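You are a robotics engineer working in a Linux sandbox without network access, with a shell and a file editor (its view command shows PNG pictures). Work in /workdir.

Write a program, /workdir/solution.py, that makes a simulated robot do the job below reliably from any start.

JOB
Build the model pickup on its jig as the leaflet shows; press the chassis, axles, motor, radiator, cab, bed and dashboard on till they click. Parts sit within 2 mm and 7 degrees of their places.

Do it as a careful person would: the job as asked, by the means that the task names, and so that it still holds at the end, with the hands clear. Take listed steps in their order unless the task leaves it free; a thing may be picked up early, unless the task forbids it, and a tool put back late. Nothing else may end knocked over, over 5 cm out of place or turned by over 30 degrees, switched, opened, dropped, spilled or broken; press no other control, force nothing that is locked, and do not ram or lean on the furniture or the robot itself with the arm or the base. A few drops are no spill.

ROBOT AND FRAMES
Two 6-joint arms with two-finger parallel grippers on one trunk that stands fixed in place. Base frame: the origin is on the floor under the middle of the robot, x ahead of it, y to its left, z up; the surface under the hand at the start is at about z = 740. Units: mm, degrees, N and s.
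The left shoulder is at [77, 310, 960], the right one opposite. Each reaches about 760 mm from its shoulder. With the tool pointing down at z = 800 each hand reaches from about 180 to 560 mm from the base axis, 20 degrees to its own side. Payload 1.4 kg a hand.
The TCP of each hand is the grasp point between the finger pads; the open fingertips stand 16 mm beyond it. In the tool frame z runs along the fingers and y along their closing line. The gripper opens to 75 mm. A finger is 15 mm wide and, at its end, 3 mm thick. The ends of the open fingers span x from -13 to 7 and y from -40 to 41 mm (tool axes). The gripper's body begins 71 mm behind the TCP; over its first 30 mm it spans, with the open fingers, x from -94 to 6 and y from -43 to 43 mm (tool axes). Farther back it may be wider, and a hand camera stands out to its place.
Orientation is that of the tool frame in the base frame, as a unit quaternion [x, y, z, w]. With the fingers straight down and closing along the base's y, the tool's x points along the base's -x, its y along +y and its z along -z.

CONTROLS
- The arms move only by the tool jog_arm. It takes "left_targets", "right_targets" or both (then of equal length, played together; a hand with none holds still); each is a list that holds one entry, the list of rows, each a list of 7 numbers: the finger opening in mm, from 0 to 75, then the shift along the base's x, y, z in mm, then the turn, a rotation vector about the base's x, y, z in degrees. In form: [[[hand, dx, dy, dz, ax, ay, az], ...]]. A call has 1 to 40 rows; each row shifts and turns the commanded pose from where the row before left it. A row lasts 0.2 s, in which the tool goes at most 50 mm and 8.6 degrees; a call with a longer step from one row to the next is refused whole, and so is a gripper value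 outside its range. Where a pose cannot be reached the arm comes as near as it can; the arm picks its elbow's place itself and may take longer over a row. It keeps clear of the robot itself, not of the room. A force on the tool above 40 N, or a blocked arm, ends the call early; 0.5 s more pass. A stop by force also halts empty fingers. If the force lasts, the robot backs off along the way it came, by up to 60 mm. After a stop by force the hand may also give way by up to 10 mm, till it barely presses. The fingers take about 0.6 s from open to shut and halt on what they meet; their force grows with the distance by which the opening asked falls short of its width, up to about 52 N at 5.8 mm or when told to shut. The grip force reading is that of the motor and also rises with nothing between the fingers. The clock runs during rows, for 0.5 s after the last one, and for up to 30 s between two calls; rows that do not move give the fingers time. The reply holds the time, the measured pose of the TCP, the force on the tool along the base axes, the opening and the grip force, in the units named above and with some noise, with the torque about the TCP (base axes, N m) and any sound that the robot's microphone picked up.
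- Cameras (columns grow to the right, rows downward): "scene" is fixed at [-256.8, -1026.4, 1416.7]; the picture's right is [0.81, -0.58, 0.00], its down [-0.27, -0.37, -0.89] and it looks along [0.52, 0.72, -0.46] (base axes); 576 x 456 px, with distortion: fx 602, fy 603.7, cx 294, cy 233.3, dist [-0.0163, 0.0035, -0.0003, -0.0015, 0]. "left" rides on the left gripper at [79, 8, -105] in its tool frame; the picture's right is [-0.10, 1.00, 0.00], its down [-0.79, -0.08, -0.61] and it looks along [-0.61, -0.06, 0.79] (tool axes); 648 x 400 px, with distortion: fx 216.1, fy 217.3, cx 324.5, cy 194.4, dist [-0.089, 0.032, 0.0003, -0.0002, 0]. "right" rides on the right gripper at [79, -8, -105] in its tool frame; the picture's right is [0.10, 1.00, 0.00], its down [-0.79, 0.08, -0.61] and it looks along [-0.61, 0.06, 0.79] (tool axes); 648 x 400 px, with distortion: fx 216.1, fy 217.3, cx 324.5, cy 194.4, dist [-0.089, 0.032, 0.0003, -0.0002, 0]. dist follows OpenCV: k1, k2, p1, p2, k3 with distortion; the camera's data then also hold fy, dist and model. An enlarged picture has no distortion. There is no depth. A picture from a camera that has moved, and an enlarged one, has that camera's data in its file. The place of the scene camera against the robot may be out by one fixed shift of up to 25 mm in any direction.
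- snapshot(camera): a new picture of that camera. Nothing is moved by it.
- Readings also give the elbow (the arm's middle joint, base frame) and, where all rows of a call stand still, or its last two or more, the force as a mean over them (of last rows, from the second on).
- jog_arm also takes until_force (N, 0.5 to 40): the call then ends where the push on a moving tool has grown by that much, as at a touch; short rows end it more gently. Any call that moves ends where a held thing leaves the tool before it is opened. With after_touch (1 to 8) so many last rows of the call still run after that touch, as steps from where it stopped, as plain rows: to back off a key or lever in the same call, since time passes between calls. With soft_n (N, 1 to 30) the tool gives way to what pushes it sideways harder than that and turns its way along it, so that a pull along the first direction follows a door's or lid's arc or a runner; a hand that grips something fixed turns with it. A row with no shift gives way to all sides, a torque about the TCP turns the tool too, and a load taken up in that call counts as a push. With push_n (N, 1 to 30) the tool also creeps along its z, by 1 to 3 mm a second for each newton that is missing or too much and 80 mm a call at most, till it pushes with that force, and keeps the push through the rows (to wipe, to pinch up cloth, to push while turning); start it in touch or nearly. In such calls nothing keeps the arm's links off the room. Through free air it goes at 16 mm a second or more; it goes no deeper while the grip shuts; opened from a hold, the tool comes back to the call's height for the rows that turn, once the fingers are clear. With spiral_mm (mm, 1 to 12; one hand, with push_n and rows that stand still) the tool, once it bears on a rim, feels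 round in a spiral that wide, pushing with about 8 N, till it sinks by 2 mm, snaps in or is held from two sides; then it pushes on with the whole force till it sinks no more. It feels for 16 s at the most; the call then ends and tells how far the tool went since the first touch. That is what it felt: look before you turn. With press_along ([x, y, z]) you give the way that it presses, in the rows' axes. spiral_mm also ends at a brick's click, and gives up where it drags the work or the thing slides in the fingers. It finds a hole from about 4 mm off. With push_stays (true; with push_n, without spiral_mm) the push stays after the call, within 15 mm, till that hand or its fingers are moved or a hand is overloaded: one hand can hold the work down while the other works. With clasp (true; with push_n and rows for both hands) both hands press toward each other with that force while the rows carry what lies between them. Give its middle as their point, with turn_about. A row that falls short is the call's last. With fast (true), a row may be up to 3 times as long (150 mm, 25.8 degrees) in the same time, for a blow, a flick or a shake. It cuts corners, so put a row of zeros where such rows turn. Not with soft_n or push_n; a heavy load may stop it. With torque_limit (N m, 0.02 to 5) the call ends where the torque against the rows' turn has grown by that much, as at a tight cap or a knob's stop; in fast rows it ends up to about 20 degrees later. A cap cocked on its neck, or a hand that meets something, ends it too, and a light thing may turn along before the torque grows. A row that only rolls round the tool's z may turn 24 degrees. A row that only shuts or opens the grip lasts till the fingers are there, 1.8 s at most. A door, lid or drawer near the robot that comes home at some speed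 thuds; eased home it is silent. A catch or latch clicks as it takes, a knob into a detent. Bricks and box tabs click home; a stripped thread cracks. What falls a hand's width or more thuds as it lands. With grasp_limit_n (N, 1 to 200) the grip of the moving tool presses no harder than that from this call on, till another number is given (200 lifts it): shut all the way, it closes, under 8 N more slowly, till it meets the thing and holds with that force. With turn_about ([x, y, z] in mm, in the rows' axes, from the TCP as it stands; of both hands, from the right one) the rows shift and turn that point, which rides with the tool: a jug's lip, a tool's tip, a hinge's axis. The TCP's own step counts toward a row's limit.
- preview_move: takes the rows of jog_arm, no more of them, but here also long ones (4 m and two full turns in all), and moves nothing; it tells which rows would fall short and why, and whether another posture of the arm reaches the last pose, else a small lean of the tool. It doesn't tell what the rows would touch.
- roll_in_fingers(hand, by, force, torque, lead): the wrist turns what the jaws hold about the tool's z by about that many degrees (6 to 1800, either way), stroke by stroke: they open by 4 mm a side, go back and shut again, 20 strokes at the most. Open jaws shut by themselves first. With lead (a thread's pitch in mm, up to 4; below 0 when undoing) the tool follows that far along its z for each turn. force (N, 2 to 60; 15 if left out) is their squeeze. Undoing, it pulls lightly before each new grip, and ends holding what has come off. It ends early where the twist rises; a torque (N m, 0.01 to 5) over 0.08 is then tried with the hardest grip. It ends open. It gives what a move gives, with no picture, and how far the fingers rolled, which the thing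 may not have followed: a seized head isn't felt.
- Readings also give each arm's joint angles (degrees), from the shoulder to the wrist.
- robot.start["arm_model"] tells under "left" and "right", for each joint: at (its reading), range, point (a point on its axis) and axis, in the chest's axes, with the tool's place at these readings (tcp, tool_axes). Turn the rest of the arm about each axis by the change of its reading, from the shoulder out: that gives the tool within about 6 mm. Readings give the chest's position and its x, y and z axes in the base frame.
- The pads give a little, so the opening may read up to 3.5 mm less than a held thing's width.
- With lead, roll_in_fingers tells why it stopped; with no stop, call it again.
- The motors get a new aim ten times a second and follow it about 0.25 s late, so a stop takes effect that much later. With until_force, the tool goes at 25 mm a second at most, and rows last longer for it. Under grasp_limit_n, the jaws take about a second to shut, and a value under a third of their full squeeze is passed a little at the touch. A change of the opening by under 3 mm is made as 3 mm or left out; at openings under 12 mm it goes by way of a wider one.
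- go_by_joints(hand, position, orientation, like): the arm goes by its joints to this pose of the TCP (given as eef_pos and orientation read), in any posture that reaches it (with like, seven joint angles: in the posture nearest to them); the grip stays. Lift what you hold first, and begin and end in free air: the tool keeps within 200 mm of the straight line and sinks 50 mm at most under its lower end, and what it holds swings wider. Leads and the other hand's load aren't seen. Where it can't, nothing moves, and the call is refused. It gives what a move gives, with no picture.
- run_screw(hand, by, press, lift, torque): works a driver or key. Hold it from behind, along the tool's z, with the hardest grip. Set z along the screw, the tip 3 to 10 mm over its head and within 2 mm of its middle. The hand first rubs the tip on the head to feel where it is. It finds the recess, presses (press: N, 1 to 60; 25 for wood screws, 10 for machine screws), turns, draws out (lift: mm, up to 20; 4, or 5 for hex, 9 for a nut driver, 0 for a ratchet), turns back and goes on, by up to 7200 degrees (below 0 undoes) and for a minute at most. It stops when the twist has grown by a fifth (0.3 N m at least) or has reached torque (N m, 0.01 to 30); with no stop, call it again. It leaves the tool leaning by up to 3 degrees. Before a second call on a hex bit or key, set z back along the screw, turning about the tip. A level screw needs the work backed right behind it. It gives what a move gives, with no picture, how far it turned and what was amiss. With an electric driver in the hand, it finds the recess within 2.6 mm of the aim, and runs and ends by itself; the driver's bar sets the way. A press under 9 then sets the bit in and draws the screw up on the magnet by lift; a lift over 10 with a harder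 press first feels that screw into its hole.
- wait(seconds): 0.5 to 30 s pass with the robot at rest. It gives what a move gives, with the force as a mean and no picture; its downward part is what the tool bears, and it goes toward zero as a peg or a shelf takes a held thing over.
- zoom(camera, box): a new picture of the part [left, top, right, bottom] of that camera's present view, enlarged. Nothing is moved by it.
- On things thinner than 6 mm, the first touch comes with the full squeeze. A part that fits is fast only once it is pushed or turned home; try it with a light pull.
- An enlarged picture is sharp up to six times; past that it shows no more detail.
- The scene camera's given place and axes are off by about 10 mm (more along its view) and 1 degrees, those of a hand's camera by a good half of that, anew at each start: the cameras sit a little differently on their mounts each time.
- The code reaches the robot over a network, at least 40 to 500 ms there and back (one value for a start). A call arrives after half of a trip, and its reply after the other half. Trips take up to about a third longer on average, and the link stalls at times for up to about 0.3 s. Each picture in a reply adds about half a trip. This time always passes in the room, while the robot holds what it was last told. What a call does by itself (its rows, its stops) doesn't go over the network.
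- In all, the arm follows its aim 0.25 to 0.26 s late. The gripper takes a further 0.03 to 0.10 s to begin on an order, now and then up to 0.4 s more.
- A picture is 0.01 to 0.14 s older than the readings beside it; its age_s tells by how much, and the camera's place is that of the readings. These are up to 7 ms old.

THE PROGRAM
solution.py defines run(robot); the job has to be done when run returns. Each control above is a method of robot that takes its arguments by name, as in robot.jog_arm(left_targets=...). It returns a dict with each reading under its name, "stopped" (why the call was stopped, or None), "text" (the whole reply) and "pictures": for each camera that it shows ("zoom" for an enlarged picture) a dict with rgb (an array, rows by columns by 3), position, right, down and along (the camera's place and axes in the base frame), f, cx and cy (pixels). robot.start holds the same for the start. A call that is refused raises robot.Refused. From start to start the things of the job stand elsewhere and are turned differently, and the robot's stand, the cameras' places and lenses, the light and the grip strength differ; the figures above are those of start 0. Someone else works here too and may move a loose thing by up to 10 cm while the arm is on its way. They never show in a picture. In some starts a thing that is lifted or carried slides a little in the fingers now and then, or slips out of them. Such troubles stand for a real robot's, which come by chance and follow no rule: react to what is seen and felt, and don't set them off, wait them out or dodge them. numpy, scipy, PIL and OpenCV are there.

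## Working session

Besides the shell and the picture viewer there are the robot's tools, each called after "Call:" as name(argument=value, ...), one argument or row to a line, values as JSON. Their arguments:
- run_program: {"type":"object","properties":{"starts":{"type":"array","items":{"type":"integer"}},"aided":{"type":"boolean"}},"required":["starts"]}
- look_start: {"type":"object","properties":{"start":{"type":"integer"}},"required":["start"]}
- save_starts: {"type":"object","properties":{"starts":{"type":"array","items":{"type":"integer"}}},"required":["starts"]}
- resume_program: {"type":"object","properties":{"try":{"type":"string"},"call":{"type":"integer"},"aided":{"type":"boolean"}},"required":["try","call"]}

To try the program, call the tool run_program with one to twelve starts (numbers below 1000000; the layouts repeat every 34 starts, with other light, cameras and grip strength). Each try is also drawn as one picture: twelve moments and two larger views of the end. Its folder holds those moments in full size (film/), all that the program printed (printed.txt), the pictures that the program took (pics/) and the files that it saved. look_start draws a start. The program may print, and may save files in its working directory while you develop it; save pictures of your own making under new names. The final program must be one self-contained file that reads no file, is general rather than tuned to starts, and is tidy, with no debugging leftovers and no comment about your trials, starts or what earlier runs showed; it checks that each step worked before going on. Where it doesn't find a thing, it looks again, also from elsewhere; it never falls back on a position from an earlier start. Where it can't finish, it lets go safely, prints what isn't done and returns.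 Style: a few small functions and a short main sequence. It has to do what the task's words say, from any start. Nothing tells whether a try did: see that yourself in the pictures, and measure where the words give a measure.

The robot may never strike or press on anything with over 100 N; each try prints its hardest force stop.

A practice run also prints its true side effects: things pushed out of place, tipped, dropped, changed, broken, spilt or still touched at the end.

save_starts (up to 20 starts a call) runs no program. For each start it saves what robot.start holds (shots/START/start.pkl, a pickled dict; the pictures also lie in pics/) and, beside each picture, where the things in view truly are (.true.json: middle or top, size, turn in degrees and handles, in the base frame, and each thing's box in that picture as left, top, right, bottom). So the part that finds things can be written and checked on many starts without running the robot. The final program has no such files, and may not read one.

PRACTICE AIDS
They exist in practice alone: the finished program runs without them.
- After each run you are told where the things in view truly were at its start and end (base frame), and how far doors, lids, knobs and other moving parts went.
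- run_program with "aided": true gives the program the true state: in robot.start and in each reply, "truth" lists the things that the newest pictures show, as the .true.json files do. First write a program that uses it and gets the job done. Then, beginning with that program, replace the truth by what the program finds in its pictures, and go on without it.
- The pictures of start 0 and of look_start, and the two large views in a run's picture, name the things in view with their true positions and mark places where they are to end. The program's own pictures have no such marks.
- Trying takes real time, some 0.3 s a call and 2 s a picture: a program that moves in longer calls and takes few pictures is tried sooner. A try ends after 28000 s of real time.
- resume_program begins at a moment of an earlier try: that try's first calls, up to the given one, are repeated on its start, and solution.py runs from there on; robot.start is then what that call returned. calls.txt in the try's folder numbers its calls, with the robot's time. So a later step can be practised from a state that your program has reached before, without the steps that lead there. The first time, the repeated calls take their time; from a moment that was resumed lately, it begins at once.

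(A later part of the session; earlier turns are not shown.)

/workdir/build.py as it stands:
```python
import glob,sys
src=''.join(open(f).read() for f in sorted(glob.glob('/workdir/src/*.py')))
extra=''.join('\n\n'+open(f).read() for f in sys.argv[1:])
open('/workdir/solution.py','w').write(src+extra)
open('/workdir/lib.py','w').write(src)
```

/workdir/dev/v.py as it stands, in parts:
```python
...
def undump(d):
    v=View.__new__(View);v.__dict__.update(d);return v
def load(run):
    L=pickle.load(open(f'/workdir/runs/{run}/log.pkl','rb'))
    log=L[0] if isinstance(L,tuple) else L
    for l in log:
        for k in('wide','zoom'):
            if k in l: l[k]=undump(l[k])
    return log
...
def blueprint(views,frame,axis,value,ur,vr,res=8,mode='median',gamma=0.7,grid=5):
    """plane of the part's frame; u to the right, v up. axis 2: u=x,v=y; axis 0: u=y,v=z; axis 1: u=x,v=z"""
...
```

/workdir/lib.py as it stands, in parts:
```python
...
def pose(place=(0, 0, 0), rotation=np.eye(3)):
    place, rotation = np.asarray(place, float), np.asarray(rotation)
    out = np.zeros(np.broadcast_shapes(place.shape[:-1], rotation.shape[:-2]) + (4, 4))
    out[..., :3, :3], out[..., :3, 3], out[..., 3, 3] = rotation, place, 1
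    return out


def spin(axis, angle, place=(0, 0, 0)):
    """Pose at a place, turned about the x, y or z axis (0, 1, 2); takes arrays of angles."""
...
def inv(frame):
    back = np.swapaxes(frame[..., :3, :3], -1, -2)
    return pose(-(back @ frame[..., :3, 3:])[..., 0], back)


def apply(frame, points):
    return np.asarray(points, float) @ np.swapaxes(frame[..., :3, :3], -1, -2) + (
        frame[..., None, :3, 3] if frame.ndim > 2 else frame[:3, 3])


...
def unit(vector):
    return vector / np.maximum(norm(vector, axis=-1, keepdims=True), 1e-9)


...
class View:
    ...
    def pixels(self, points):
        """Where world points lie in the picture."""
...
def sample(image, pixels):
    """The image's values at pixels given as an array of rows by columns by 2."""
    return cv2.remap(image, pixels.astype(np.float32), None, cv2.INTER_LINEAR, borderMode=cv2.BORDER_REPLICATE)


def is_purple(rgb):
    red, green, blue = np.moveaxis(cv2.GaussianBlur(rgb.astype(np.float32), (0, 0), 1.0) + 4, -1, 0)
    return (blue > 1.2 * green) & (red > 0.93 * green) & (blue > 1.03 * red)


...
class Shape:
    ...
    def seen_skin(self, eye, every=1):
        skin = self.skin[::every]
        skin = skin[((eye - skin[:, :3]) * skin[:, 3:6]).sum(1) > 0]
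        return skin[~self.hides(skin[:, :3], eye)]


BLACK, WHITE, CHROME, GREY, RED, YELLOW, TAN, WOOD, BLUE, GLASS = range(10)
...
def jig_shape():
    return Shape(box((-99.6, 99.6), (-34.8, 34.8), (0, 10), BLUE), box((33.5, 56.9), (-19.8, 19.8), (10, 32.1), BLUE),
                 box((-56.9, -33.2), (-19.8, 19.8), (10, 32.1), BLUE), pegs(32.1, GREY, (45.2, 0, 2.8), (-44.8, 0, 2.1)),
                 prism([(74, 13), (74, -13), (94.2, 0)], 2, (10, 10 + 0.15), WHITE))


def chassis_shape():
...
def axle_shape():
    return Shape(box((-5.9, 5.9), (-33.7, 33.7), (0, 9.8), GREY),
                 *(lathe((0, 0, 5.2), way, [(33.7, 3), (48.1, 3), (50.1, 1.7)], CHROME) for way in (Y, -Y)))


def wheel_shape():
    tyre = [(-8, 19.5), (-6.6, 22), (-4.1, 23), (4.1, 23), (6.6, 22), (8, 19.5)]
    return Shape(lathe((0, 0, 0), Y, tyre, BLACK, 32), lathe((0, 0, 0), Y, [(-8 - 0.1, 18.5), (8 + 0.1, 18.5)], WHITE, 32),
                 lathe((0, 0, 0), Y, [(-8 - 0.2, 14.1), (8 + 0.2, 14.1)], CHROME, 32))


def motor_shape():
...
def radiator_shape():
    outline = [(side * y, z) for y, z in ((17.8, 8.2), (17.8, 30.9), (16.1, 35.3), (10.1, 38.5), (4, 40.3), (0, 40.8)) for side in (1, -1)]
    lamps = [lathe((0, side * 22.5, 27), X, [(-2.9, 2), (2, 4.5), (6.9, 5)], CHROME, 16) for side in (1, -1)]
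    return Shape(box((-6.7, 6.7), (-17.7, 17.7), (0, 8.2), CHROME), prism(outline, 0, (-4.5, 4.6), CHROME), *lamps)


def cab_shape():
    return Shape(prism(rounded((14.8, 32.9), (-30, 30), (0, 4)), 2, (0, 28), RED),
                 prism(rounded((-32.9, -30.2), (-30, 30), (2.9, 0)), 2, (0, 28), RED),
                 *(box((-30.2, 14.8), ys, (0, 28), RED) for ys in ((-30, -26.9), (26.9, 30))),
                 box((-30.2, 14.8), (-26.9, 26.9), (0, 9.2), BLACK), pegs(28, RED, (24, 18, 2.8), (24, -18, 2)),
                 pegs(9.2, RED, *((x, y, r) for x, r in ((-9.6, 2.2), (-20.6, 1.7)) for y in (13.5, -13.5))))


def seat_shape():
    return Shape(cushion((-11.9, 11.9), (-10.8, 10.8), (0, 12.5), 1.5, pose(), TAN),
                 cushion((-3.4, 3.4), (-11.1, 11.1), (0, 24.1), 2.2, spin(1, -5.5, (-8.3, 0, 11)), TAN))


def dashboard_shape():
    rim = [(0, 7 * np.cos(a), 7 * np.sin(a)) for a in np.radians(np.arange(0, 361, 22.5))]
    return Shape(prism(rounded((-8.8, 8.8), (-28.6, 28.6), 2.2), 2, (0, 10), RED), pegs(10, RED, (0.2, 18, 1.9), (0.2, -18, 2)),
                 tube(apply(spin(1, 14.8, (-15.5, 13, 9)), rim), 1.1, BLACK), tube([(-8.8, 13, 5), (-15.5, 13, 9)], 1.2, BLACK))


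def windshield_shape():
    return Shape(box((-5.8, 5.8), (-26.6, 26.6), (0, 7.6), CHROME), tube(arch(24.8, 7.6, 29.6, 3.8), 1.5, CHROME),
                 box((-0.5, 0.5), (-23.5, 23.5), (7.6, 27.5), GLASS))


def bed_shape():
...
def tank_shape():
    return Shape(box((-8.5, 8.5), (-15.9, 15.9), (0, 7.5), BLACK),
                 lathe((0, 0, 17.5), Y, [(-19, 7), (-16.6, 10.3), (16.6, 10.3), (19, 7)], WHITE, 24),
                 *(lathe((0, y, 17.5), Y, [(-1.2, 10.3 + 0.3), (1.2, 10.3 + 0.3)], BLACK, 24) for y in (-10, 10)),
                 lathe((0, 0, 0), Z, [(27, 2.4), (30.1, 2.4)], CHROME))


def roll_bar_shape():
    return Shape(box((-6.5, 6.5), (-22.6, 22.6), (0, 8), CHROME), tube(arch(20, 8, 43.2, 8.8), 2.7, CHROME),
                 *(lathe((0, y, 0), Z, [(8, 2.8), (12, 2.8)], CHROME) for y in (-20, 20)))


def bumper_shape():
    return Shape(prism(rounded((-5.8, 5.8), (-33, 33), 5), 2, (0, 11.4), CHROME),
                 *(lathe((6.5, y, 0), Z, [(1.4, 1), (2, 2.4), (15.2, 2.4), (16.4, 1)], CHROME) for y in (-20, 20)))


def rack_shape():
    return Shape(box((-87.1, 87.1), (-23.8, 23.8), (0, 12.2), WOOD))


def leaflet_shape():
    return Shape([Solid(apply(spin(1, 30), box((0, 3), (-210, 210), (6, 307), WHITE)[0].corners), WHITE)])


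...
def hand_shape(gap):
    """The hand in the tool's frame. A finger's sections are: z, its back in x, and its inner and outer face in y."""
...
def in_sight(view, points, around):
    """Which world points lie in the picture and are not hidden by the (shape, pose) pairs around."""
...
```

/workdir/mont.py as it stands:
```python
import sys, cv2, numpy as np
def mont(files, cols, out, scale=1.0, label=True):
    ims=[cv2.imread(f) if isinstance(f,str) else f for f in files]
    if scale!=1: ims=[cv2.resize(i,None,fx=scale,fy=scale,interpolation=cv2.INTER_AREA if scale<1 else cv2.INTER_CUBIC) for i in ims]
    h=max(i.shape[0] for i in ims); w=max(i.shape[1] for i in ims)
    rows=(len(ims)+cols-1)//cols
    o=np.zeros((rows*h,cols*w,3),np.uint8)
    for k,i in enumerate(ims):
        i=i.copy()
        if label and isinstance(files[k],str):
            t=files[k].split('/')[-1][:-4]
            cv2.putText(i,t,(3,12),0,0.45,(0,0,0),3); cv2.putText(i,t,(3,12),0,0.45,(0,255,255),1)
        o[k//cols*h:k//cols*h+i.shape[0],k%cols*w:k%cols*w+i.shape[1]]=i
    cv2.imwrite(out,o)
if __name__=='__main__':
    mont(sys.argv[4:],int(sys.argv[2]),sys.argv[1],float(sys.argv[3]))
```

```bash
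cd /workdir
cd dev && export OMP_NUM_THREADS=1 OPENBLAS_NUM_THREADS=1 && cat >> v.py <<'E'
def survey(s,run='012',zoom=False):
    log,truth,off,cal=pickle.load(open(f'/workdir/runs/{run}_start{s}/log.pkl','rb'));V=[]
    for l in log:
        for d in ([l['wide']] if not zoom else l.get('zs',[])):
            v=undump(d);v.hand=[(hand_shape(75),l['tool'])];v.sure=l['wide']['sure'];v.tag=l['tag'];V.append(v)
    for t in truth: t['w']=np.array(t['centre'])+off
    return V,truth
E
cat > an2.py <<'E'
from v import *
ims=[]
for s in (0,4,7,8,15,18):
    V,T=survey(s);print(s,sum(v.sure for v in V),[(t['name'],t['tilt']) for t in T if t.get('tilt',0)>2])
    Z=survey(s,zoom=True)[0]
    ims.append(blueprint(Z,spin(2,-90),2,4,(-420,420),(-60,400),res=1.1,grid=100,gamma=.8))
mont(ims,2,'../m.png')
E
python an2.py
```

```text
0 24 [('whitewall wheel', 90), ('whitewall wheel', 90), ('whitewall wheel', 90), ('whitewall wheel', 90), ('tan bucket seat', 16), ('white fuel tank', 22), ('chrome radiator shell', 93)]
4 24 [('chrome truck bumper', 90), ('whitewall wheel', 90), ('whitewall wheel', 90), ('whitewall wheel', 90), ('whitewall wheel', 90), ('chrome radiator shell', 90)]
7 24 [('chrome truck bumper', 20), ('whitewall wheel', 90), ('whitewall wheel', 90), ('whitewall wheel', 90), ('whitewall wheel', 90), ('chrome windshield', 109), ('chrome radiator shell', 90)]
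8 24 [('whitewall wheel', 90), ('whitewall wheel', 90), ('whitewall wheel', 90), ('whitewall wheel', 90), ('tan bucket seat', 88), ('chrome radiator shell', 90)]
15 23 [('chrome truck bumper', 7), ('whitewall wheel', 90), ('whitewall wheel', 90), ('whitewall wheel', 90), ('whitewall wheel', 90), ('chrome radiator shell', 90)]
18 24 [('chrome truck bumper', 21), ('whitewall wheel', 90), ('whitewall wheel', 90), ('whitewall wheel', 90), ('whitewall wheel', 90), ('chrome radiator shell', 90)]
```

View /workdir/m.png

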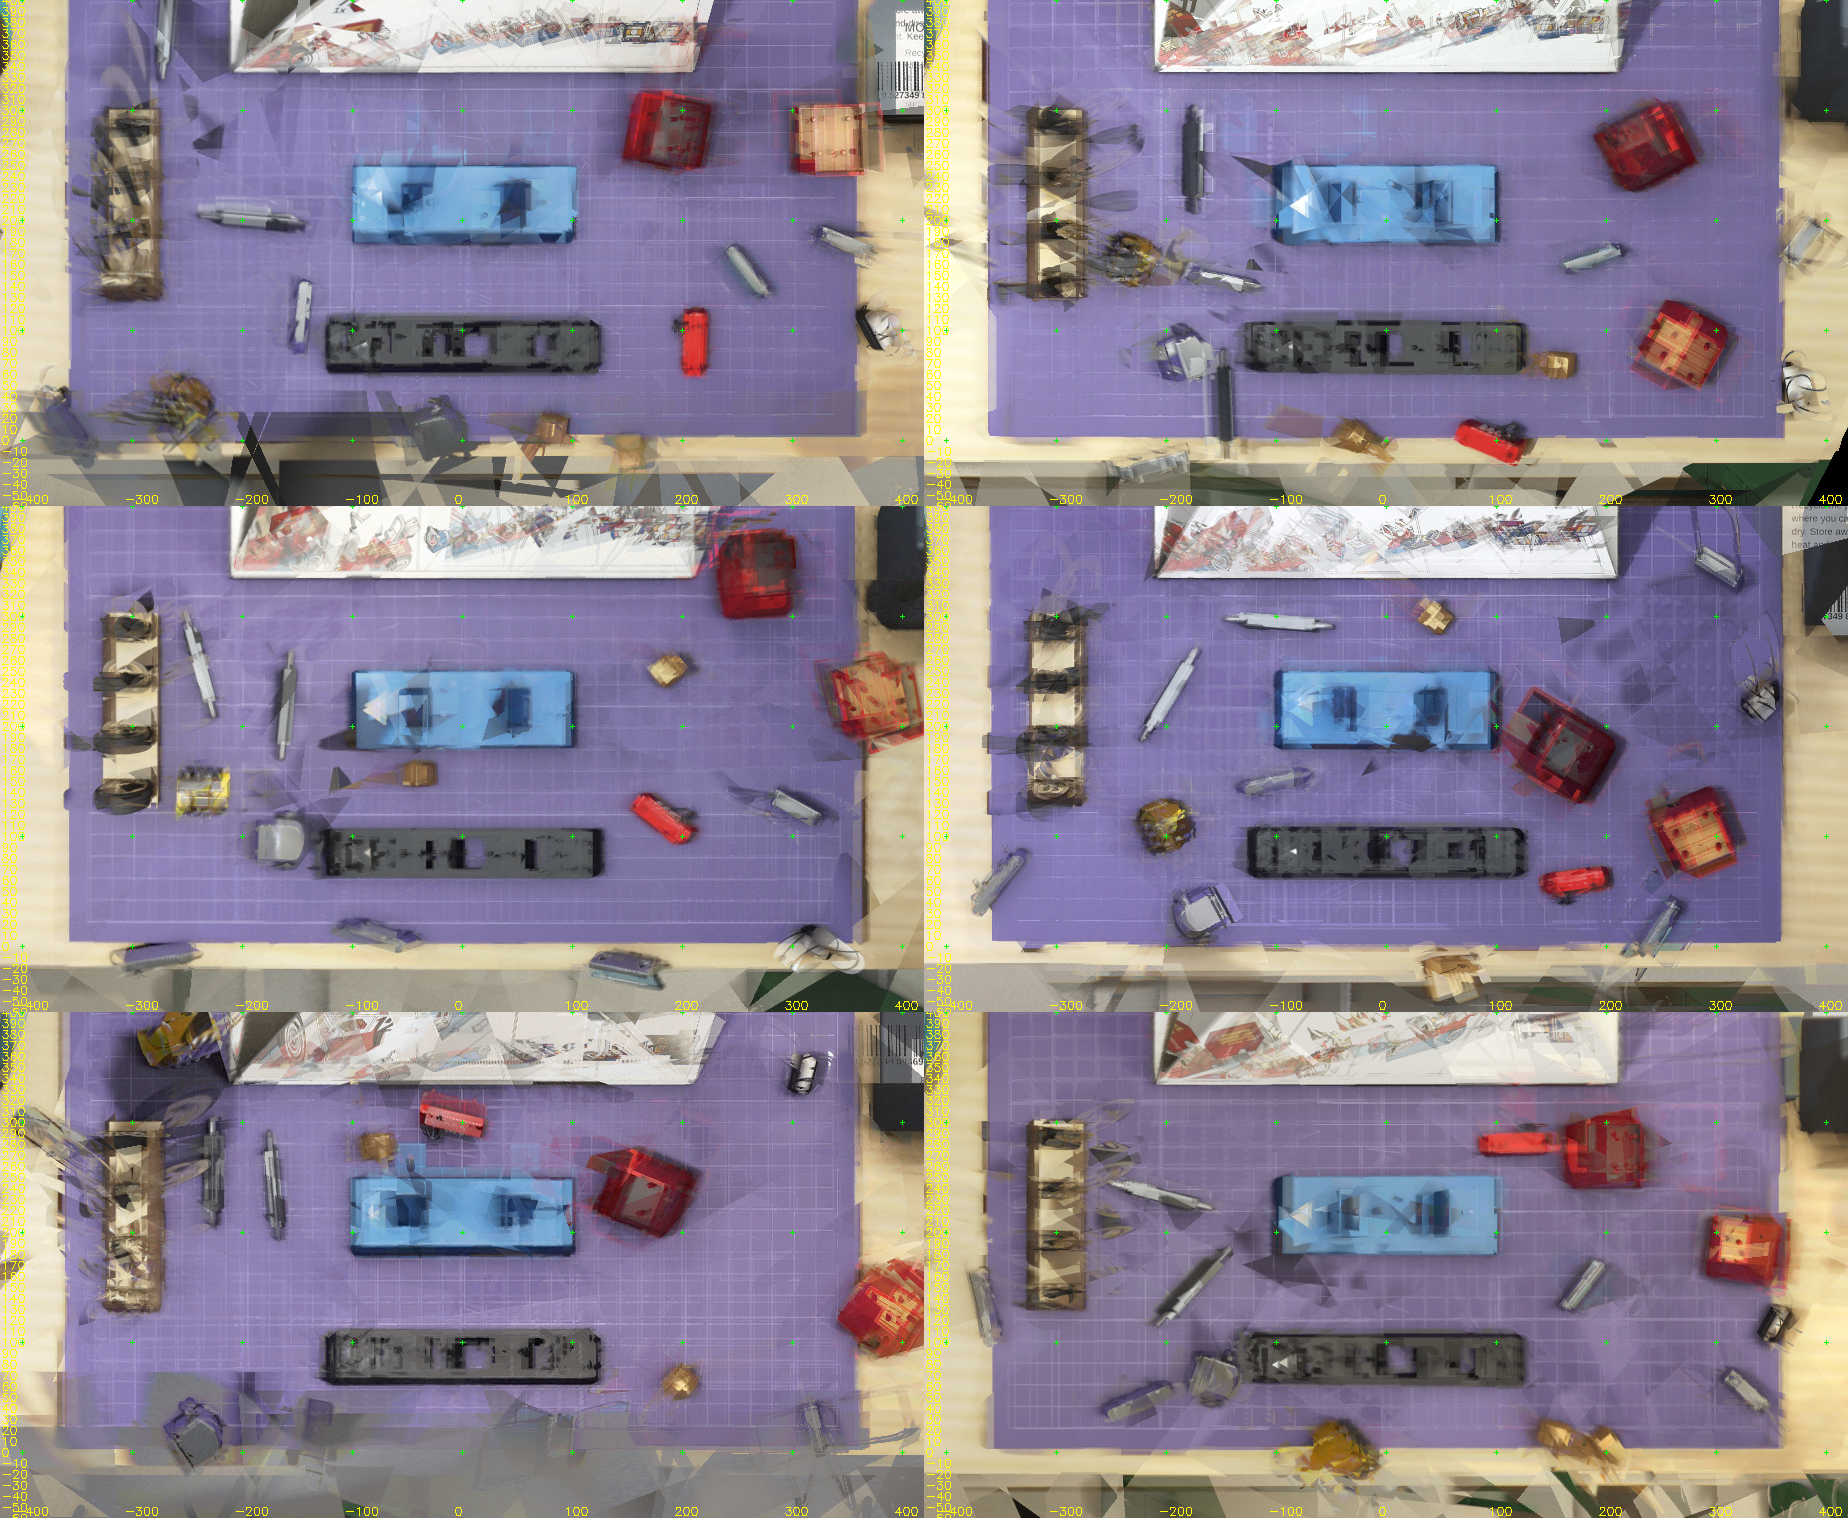

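```bash
cd /workdir/dev && export OMP_NUM_THREADS=1 OPENBLAS_NUM_THREADS=1 && cat > an3.py <<'E'
from v import *
SH=dict(bumper=bumper_shape(),seat=seat_shape(),windshield=windshield_shape(),bar=roll_bar_shape(),tank=tank_shape(),chassis=chassis_shape(),axle=axle_shape(),motor=motor_shape(),jig=jig_shape(),rack=rack_shape())
D={}
def add(k,a): D.setdefault(k,[]).append(a)
rng=np.random.default_rng(0)
for s in (0,3,4,5,6,7,8,10,15,18):
    V,T=survey(s)
    P=[(t['name'].split()[-1],t) for t in T]
    P=[(n,spin(2,t['yaw']+180,t['w'])@pose(-SH[n].middle)) for n,t in P if n in SH and t.get('tilt',0)<3]+[('jig',spin(2,90,(215.2,0,0))),('rack',pose((216.5,300.4,0)))]
    for v in V:
        G=np.c_[rng.uniform((10,-350),(320,350),(3000,2)),np.zeros(3000)];ok=in_sight(v,G,[])&(unit(v.camera[:3,3]-G)[:,2]>.6)
        if ok.sum()<100: continue
        c=sample(v.rgb,v.pixels(G[ok])[None])[0].astype(float);pu=sample(is_purple(v.rgb).astype(np.float32),v.pixels(G[ok])[None])[0]>.5
        ref=np.median(np.log(c[pu]+4),0);add('ref',ref[None])
        f=lambda X:np.log(sample(v.rgb,v.pixels(X)[None])[0]+4.)-ref
        add('mat',f(G[ok])[::10])
        G=np.c_[rng.uniform((-22,-420),(-5,420),(100,2)),np.full(100,-6)];ok=in_sight(v,G,[])&(unit(v.camera[:3,3]-G)[:,2]>.6)
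        if ok.any(): add('table',f(G[ok]))
        for n,F in P:
            if unit(v.camera[:3,3]-F[:3,3])[2]<.7: continue
            sk=SH[n].seen_skin(apply(inv(F),v.camera[:3,3]),7);W=apply(F,sk[:,:3]);ok=in_sight(v,W,[])&((sk[:,3:6]@F[:3,:3].T*unit(v.camera[:3,3]-W)).sum(1)>rng.uniform(size=len(W)))
            for col in np.unique(sk[ok,7]): add('BLACK WHITE CHROME GREY RED YELLOW TAN WOOD BLUE GLASS'.split()[int(col)],f(W[ok&(sk[:,7]==col)]))
        r,g,b=np.moveaxis(v.rgb.astype(float),-1,0);m=(r>2*g)&(r>2*b)&(r>60);add('red',np.log(v.rgb[m][::20]+4.)-ref)
r=np.vstack(D.pop('ref'));print(r.mean(0),r.std(0),(r-r[:,1:2]).mean(0),(r-r[:,1:2]).std(0))
ims=[]
for k,a in D.items():
    a=np.vstack(a);u=a[:,0]-a[:,1];w=a[:,2]-a[:,1];l=a[:,1]
    print(k,len(a),'r-g',np.percentile(u,[10,50,90]),'b-g',np.percentile(w,[10,50,90]),'g',np.percentile(l,[10,50,90]))
    h=[np.histogram2d(-y,x,100,r)[0] for x,y,r in((u,w,[(-1,2),(-1.5,1.5)]),(w,l,[(-1.5,2.5),(-2,1)]))]
    im=np.hstack([(255*(x/x.max())**.35).astype(np.uint8) for x in h]);im=cv2.resize(cv2.cvtColor(im,8),None,fx=2,fy=2,interpolation=0)
    im[66,:200]=im[:,100]=im[75,200:]=im[:,333]=(0,120,0);cv2.putText(im,k,(2,190),0,.5,(0,255,255));ims.append(im)
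mont(ims,4,'../m.png')
E
python an3.py
```

```text
[4.72 4.61 4.99] [0.16 0.16 0.16] [0.12 0.   0.39] [0.03 0.   0.05]
mat 25363 r-g [-0.14 -0.01  0.03] b-g [-0.39 -0.03  0.04] g [-0.84  0.    0.32]
table 7105 r-g [-0.11 -0.03  0.08] b-g [-0.77 -0.62 -0.44] g [-0.32  0.66  0.8 ]
CHROME 8669 r-g [-0.13 -0.09  0.  ] b-g [-0.52 -0.38 -0.09] g [-0.66  0.26  0.78]
TAN 2488 r-g [-0.02  0.13  0.27] b-g [-1.03 -0.8  -0.48] g [-0.82  0.15  0.74]
GLASS 639 r-g [-0.33 -0.23 -0.13] b-g [-0.43 -0.34 -0.12] g [-0.35  0.03  0.76]
BLACK 10110 r-g [-0.14 -0.12 -0.05] b-g [-0.43 -0.38 -0.17] g [-1.43 -0.32  0.13]
WHITE 1108 r-g [-0.16 -0.11 -0.06] b-g [-0.46 -0.4  -0.33] g [0.12 0.78 0.95]
BLUE 10650 r-g [-0.65 -0.49 -0.32] b-g [-0.21 -0.1   0.03] g [-0.59  0.37  0.59]
red 22844 r-g [0.66 1.13 1.76] b-g [-0.81 -0.44 -0.02] g [-1.89 -0.85 -0.35]
GREY 3570 r-g [-0.16 -0.13 -0.08] b-g [-0.41 -0.36 -0.18] g [-0.74  0.47  0.72]
YELLOW 1532 r-g [-0.04  0.11  0.29] b-g [-1.81 -1.07 -0.51] g [-0.96 -0.07  0.73]
WOOD 6584 r-g [-0.09 -0.    0.1 ] b-g [-0.75 -0.59 -0.38] g [-1.26 -0.19  0.72]
```

View /workdir/m.png

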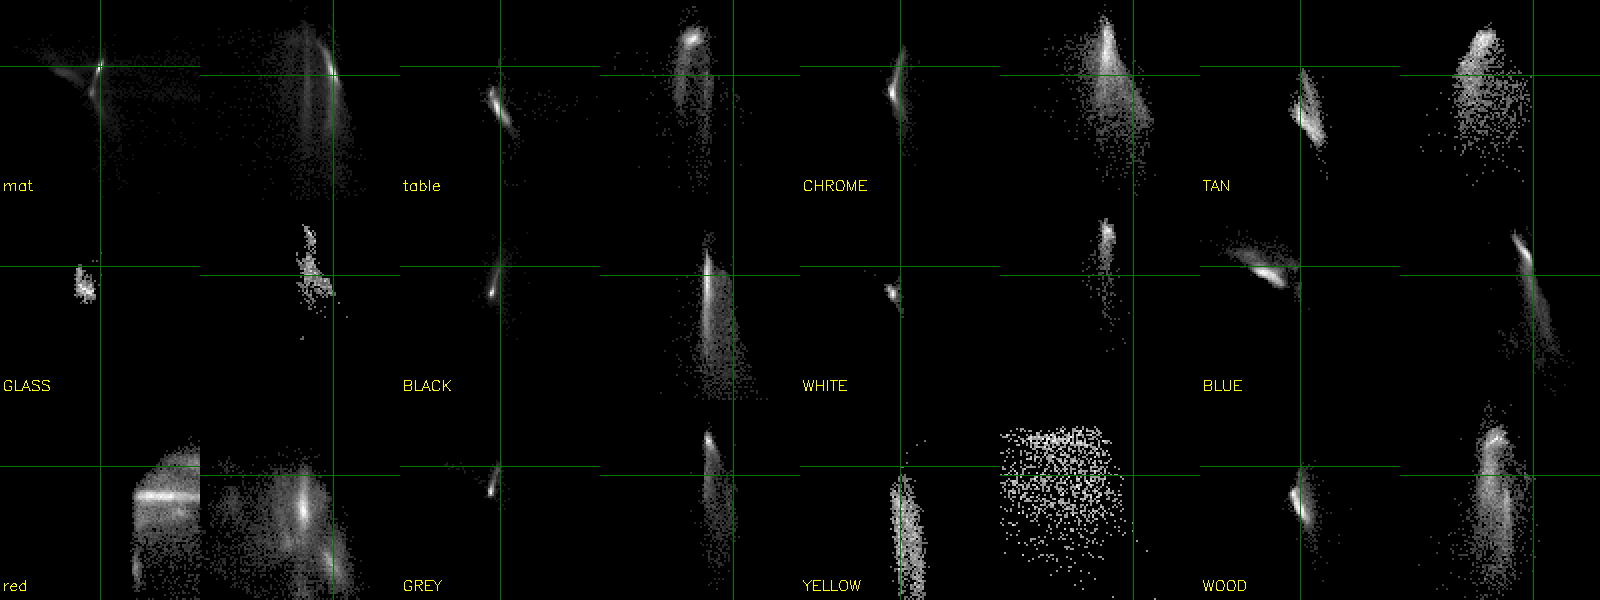

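```bash
cd /workdir && cat > src/07_kinds.py <<'E'


# ---------------------------------------------------------------- kinds of things and how they can lie

ONE_WAY, TWO_WAYS = spin(2, [0]), spin(2, [0, 180])
ROUND = (spin(1, np.arange(0, 360, 15)) @ TWO_WAYS[:, None]).reshape(-1, 4, 4)


@dataclass(eq=False)
class Kind:
    """A kind of thing. The turns leave it as it is; a grip is (closing axis, width, cost, places for the pads)."""
    name: str
    shape: Shape
    count: int = 1
    turns: np.ndarray = field(default_factory=lambda: ONE_WAY)
    grips: tuple = ()

    @cached_property
    def weight_middle(self):
        return np.average(self.shape.middles, 0, [solid.hull.volume for solid in self.shape.solids])

    @cached_property
    def rests(self):
        """Its poses at rest on a flat top, upright first, each with the tilt at which it topples."""
        hull, middle, found = ConvexHull(self.shape.corners), self.weight_middle, []
        for down in np.r_[[-Z], np.unique(hull.equations[:, :3].round(3), axis=0)]:
            rest = pose(rotation=Rotation.align_vectors([-Z], [down])[0].as_matrix())
            corners = apply(rest, self.shape.outline)
            rest[:3, 3] = -np.r_[apply(rest, middle)[:2], corners[:, 2].min()]
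            corners = apply(rest, self.shape.outline)
            foot = cv2.convexHull(corners[corners[:, 2] < 0.25, :2].astype(np.float32))
            found.append((rest, np.degrees(np.arctan2(cv2.pointPolygonTest(foot, (0, 0), True), apply(rest, middle)[2]))))
        rests = found[:1]
        for rest, steadiness in sorted(found[1:], key=lambda item: -item[1]) if self.grips else ():
            if steadiness > 7 and all(((other @ self.turns)[:, 2, :3] @ rest[2, :3]).max() < 0.95 for other, _ in rests):
                rests.append((rest, steadiness))
        return rests


JIG = Kind("jig", jig_shape())
RACK = Kind("rack", rack_shape(), turns=TWO_WAYS)
LEAFLET = Kind("leaflet", leaflet_shape())
CHASSIS = Kind("chassis", chassis_shape(), grips=(1,))
AXLE = Kind("axle", axle_shape(), 2, TWO_WAYS, (1,))
WHEEL = Kind("wheel", wheel_shape(), 4, ROUND, (1,))
MOTOR = Kind("motor", motor_shape(), grips=(1,))
RADIATOR = Kind("radiator", radiator_shape(), grips=(1,))
CAB = Kind("cab", cab_shape(), grips=(1,))
SEAT = Kind("seat", seat_shape(), 2, grips=(1,))
DASHBOARD = Kind("dashboard", dashboard_shape(), grips=(1,))
WINDSHIELD = Kind("windshield", windshield_shape(), 1, TWO_WAYS, (1,))
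BED = Kind("bed", bed_shape(), grips=(1,))
TANK = Kind("tank", tank_shape(), 1, TWO_WAYS, (1,))
ROLL_BAR = Kind("roll bar", roll_bar_shape(), 1, TWO_WAYS, (1,))
BUMPER = Kind("bumper", bumper_shape(), 2, grips=(1,))
KINDS = [JIG, RACK, LEAFLET, CHASSIS, AXLE, WHEEL, MOTOR, RADIATOR, CAB, SEAT, DASHBOARD, WINDSHIELD, BED, TANK, ROLL_BAR, BUMPER]
E
python build.py && cd dev && export OMP_NUM_THREADS=1 OPENBLAS_NUM_THREADS=1 && python -W ignore - <<'E'
from v import *
for k in KINDS: print(k.name,k.weight_middle,[(tuple((-r[2,:3]).round(2).tolist()),round(float(s))) for r,s in k.rests])
V,T=survey(4);Z_=survey(4,zoom=True)[0];W=[v for v in V if v.tag=='second']
for k in range(0,14,3):
    print(W[k].rgb[:200,:324].mean((0,1)),Z_[2*k].rgb.mean((0,1)),W[k].rgb[:200,324:].mean((0,1)),Z_[2*k+1].rgb.mean((0,1)),np.median(W[k].rgb[is_purple(W[k].rgb)],0),np.median(Z_[2*k].rgb[is_purple(Z_[2*k].rgb)],0))
E
```

```text
jig [-0.01  0.    8.71] [((-0.0, -0.0, -1.0), 76)]
rack [0.  0.  6.1] [((-0.0, -0.0, -1.0), 76)]
leaflet [ 79.55   0.   134.78] [((-0.0, -0.0, -1.0), -29)]
chassis [1.44 0.01 5.15] [((-0.0, -0.0, -1.0), 77), ((0.0, -0.0, 1.0), 58), ((0.0, 1.0, -0.0), 13), ((-0.0, -1.0, -0.0), 13)]
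axle [0.   0.   4.93] [((-0.0, -0.0, -1.0), 50), ((0.0, -0.0, 1.0), 50), ((-1.0, -0.0, -0.0), 40)]
wheel [0. 0. 0.] [((-0.0, -0.0, -1.0), 0), ((-0.0, -1.0, -0.0), 67)]
motor [ 0.01 -0.   15.88] [((-0.0, -0.0, -1.0), 36), ((1.0, -0.0, 0.05), 21), ((-1.0, -0.0, 0.05), 21), ((0.61, -0.0, 0.79), 12), ((-0.61, -0.0, 0.79), 12), ((-0.0, -0.92, 0.39), 11), ((0.0, 0.92, 0.39), 11)]
radiator [ 0.17  0.   19.26] [((-0.0, -0.0, -1.0), 19), ((1.0, -0.0, -0.01), 62), ((-1.0, -0.0, 0.07), 62)]
cab [ 5.19  0.02 10.85] [((-0.0, -0.0, -1.0), 69), ((-0.11, -0.0, 0.99), 46), ((1.0, -0.0, -0.0), 21), ((0.0, 1.0, -0.0), 20), ((-0.0, -1.0, -0.0), 20), ((-1.0, -0.0, -0.0), 16)]
seat [-3.31  0.   12.12] [((-0.0, -0.0, -1.0), 33), ((-1.0, -0.0, -0.06), 46), ((0.76, -0.0, 0.65), 42), ((0.02, 1.0, 0.0), 13), ((0.02, -1.0, 0.0), 13)]
dashboard [-0.28  0.24  5.17] [((-0.0, -0.0, -1.0), 59), ((1.0, -0.0, -0.0), 28), ((0.62, 0.0, 0.78), 24), ((0.0, 1.0, -0.0), 10), ((-0.0, -1.0, -0.0), 10), ((-0.97, -0.26, -0.0), 9)]
windshield [0.   0.   7.93] [((-0.0, -0.0, -1.0), 36), ((-0.98, -0.0, 0.19), 14), ((-0.0, -1.0, 0.01), 11)]
bed [ 1.51 -0.   10.18] [((-0.0, -0.0, -1.0), 70), ((0.0, -0.0, 1.0), 61), ((-0.0, -1.0, -0.0), 20), ((0.0, 1.0, -0.0), 20), ((1.0, -0.0, -0.0), 20), ((-1.0, -0.0, -0.0), 18)]
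tank [ 0.    0.   14.44] [((-0.0, -0.0, -1.0), 30), ((-0.99, -0.0, -0.12), 23), ((-0.0, -1.0, -0.0), 12), ((0.0, -0.0, 1.0), 9)]
roll bar [ 0.   -0.   12.92] [((-0.0, -0.0, -1.0), 27), ((-0.99, -0.0, 0.11), 43)]
bumper [ 0.37 -0.    5.88] [((-0.0, -0.0, -1.0), 43), ((-1.0, -0.0, -0.0), 42), ((1.0, -0.0, -0.0), 24), ((-0.41, -0.0, 0.91), 24)]
[167.42 161.83 147.94] [168.73 163.06 148.25] [175.42 172.17 164.35] [168.09 163.64 156.26] [112. 100. 159.] [ 75.  68. 107.]
[114.39 108.05 134.35] [106.45 100.41 125.23] [201.23 195.83 201.2 ] [196.01 190.91 196.28] [117. 105. 160.] [112. 102. 150.]
[102.65  88.86  89.3 ] [106.62  92.72  92.32] [207.51 199.9  189.57] [197.58 190.   180.68] [118. 105. 165.] [118. 107. 162.]
[ 99.83  79.59 104.61] [ 97.62  77.86 102.65] [187.6  180.31 160.23] [162.26 155.53 138.38] [ 92.  82. 132.] [ 88.  79. 127.]
[143.99 129.82 117.45] [151.82 136.67 123.57] [87.58 83.63 79.15] [88.37 84.22 79.42] [ 96.  86. 135.] [100.  90. 141.]
```

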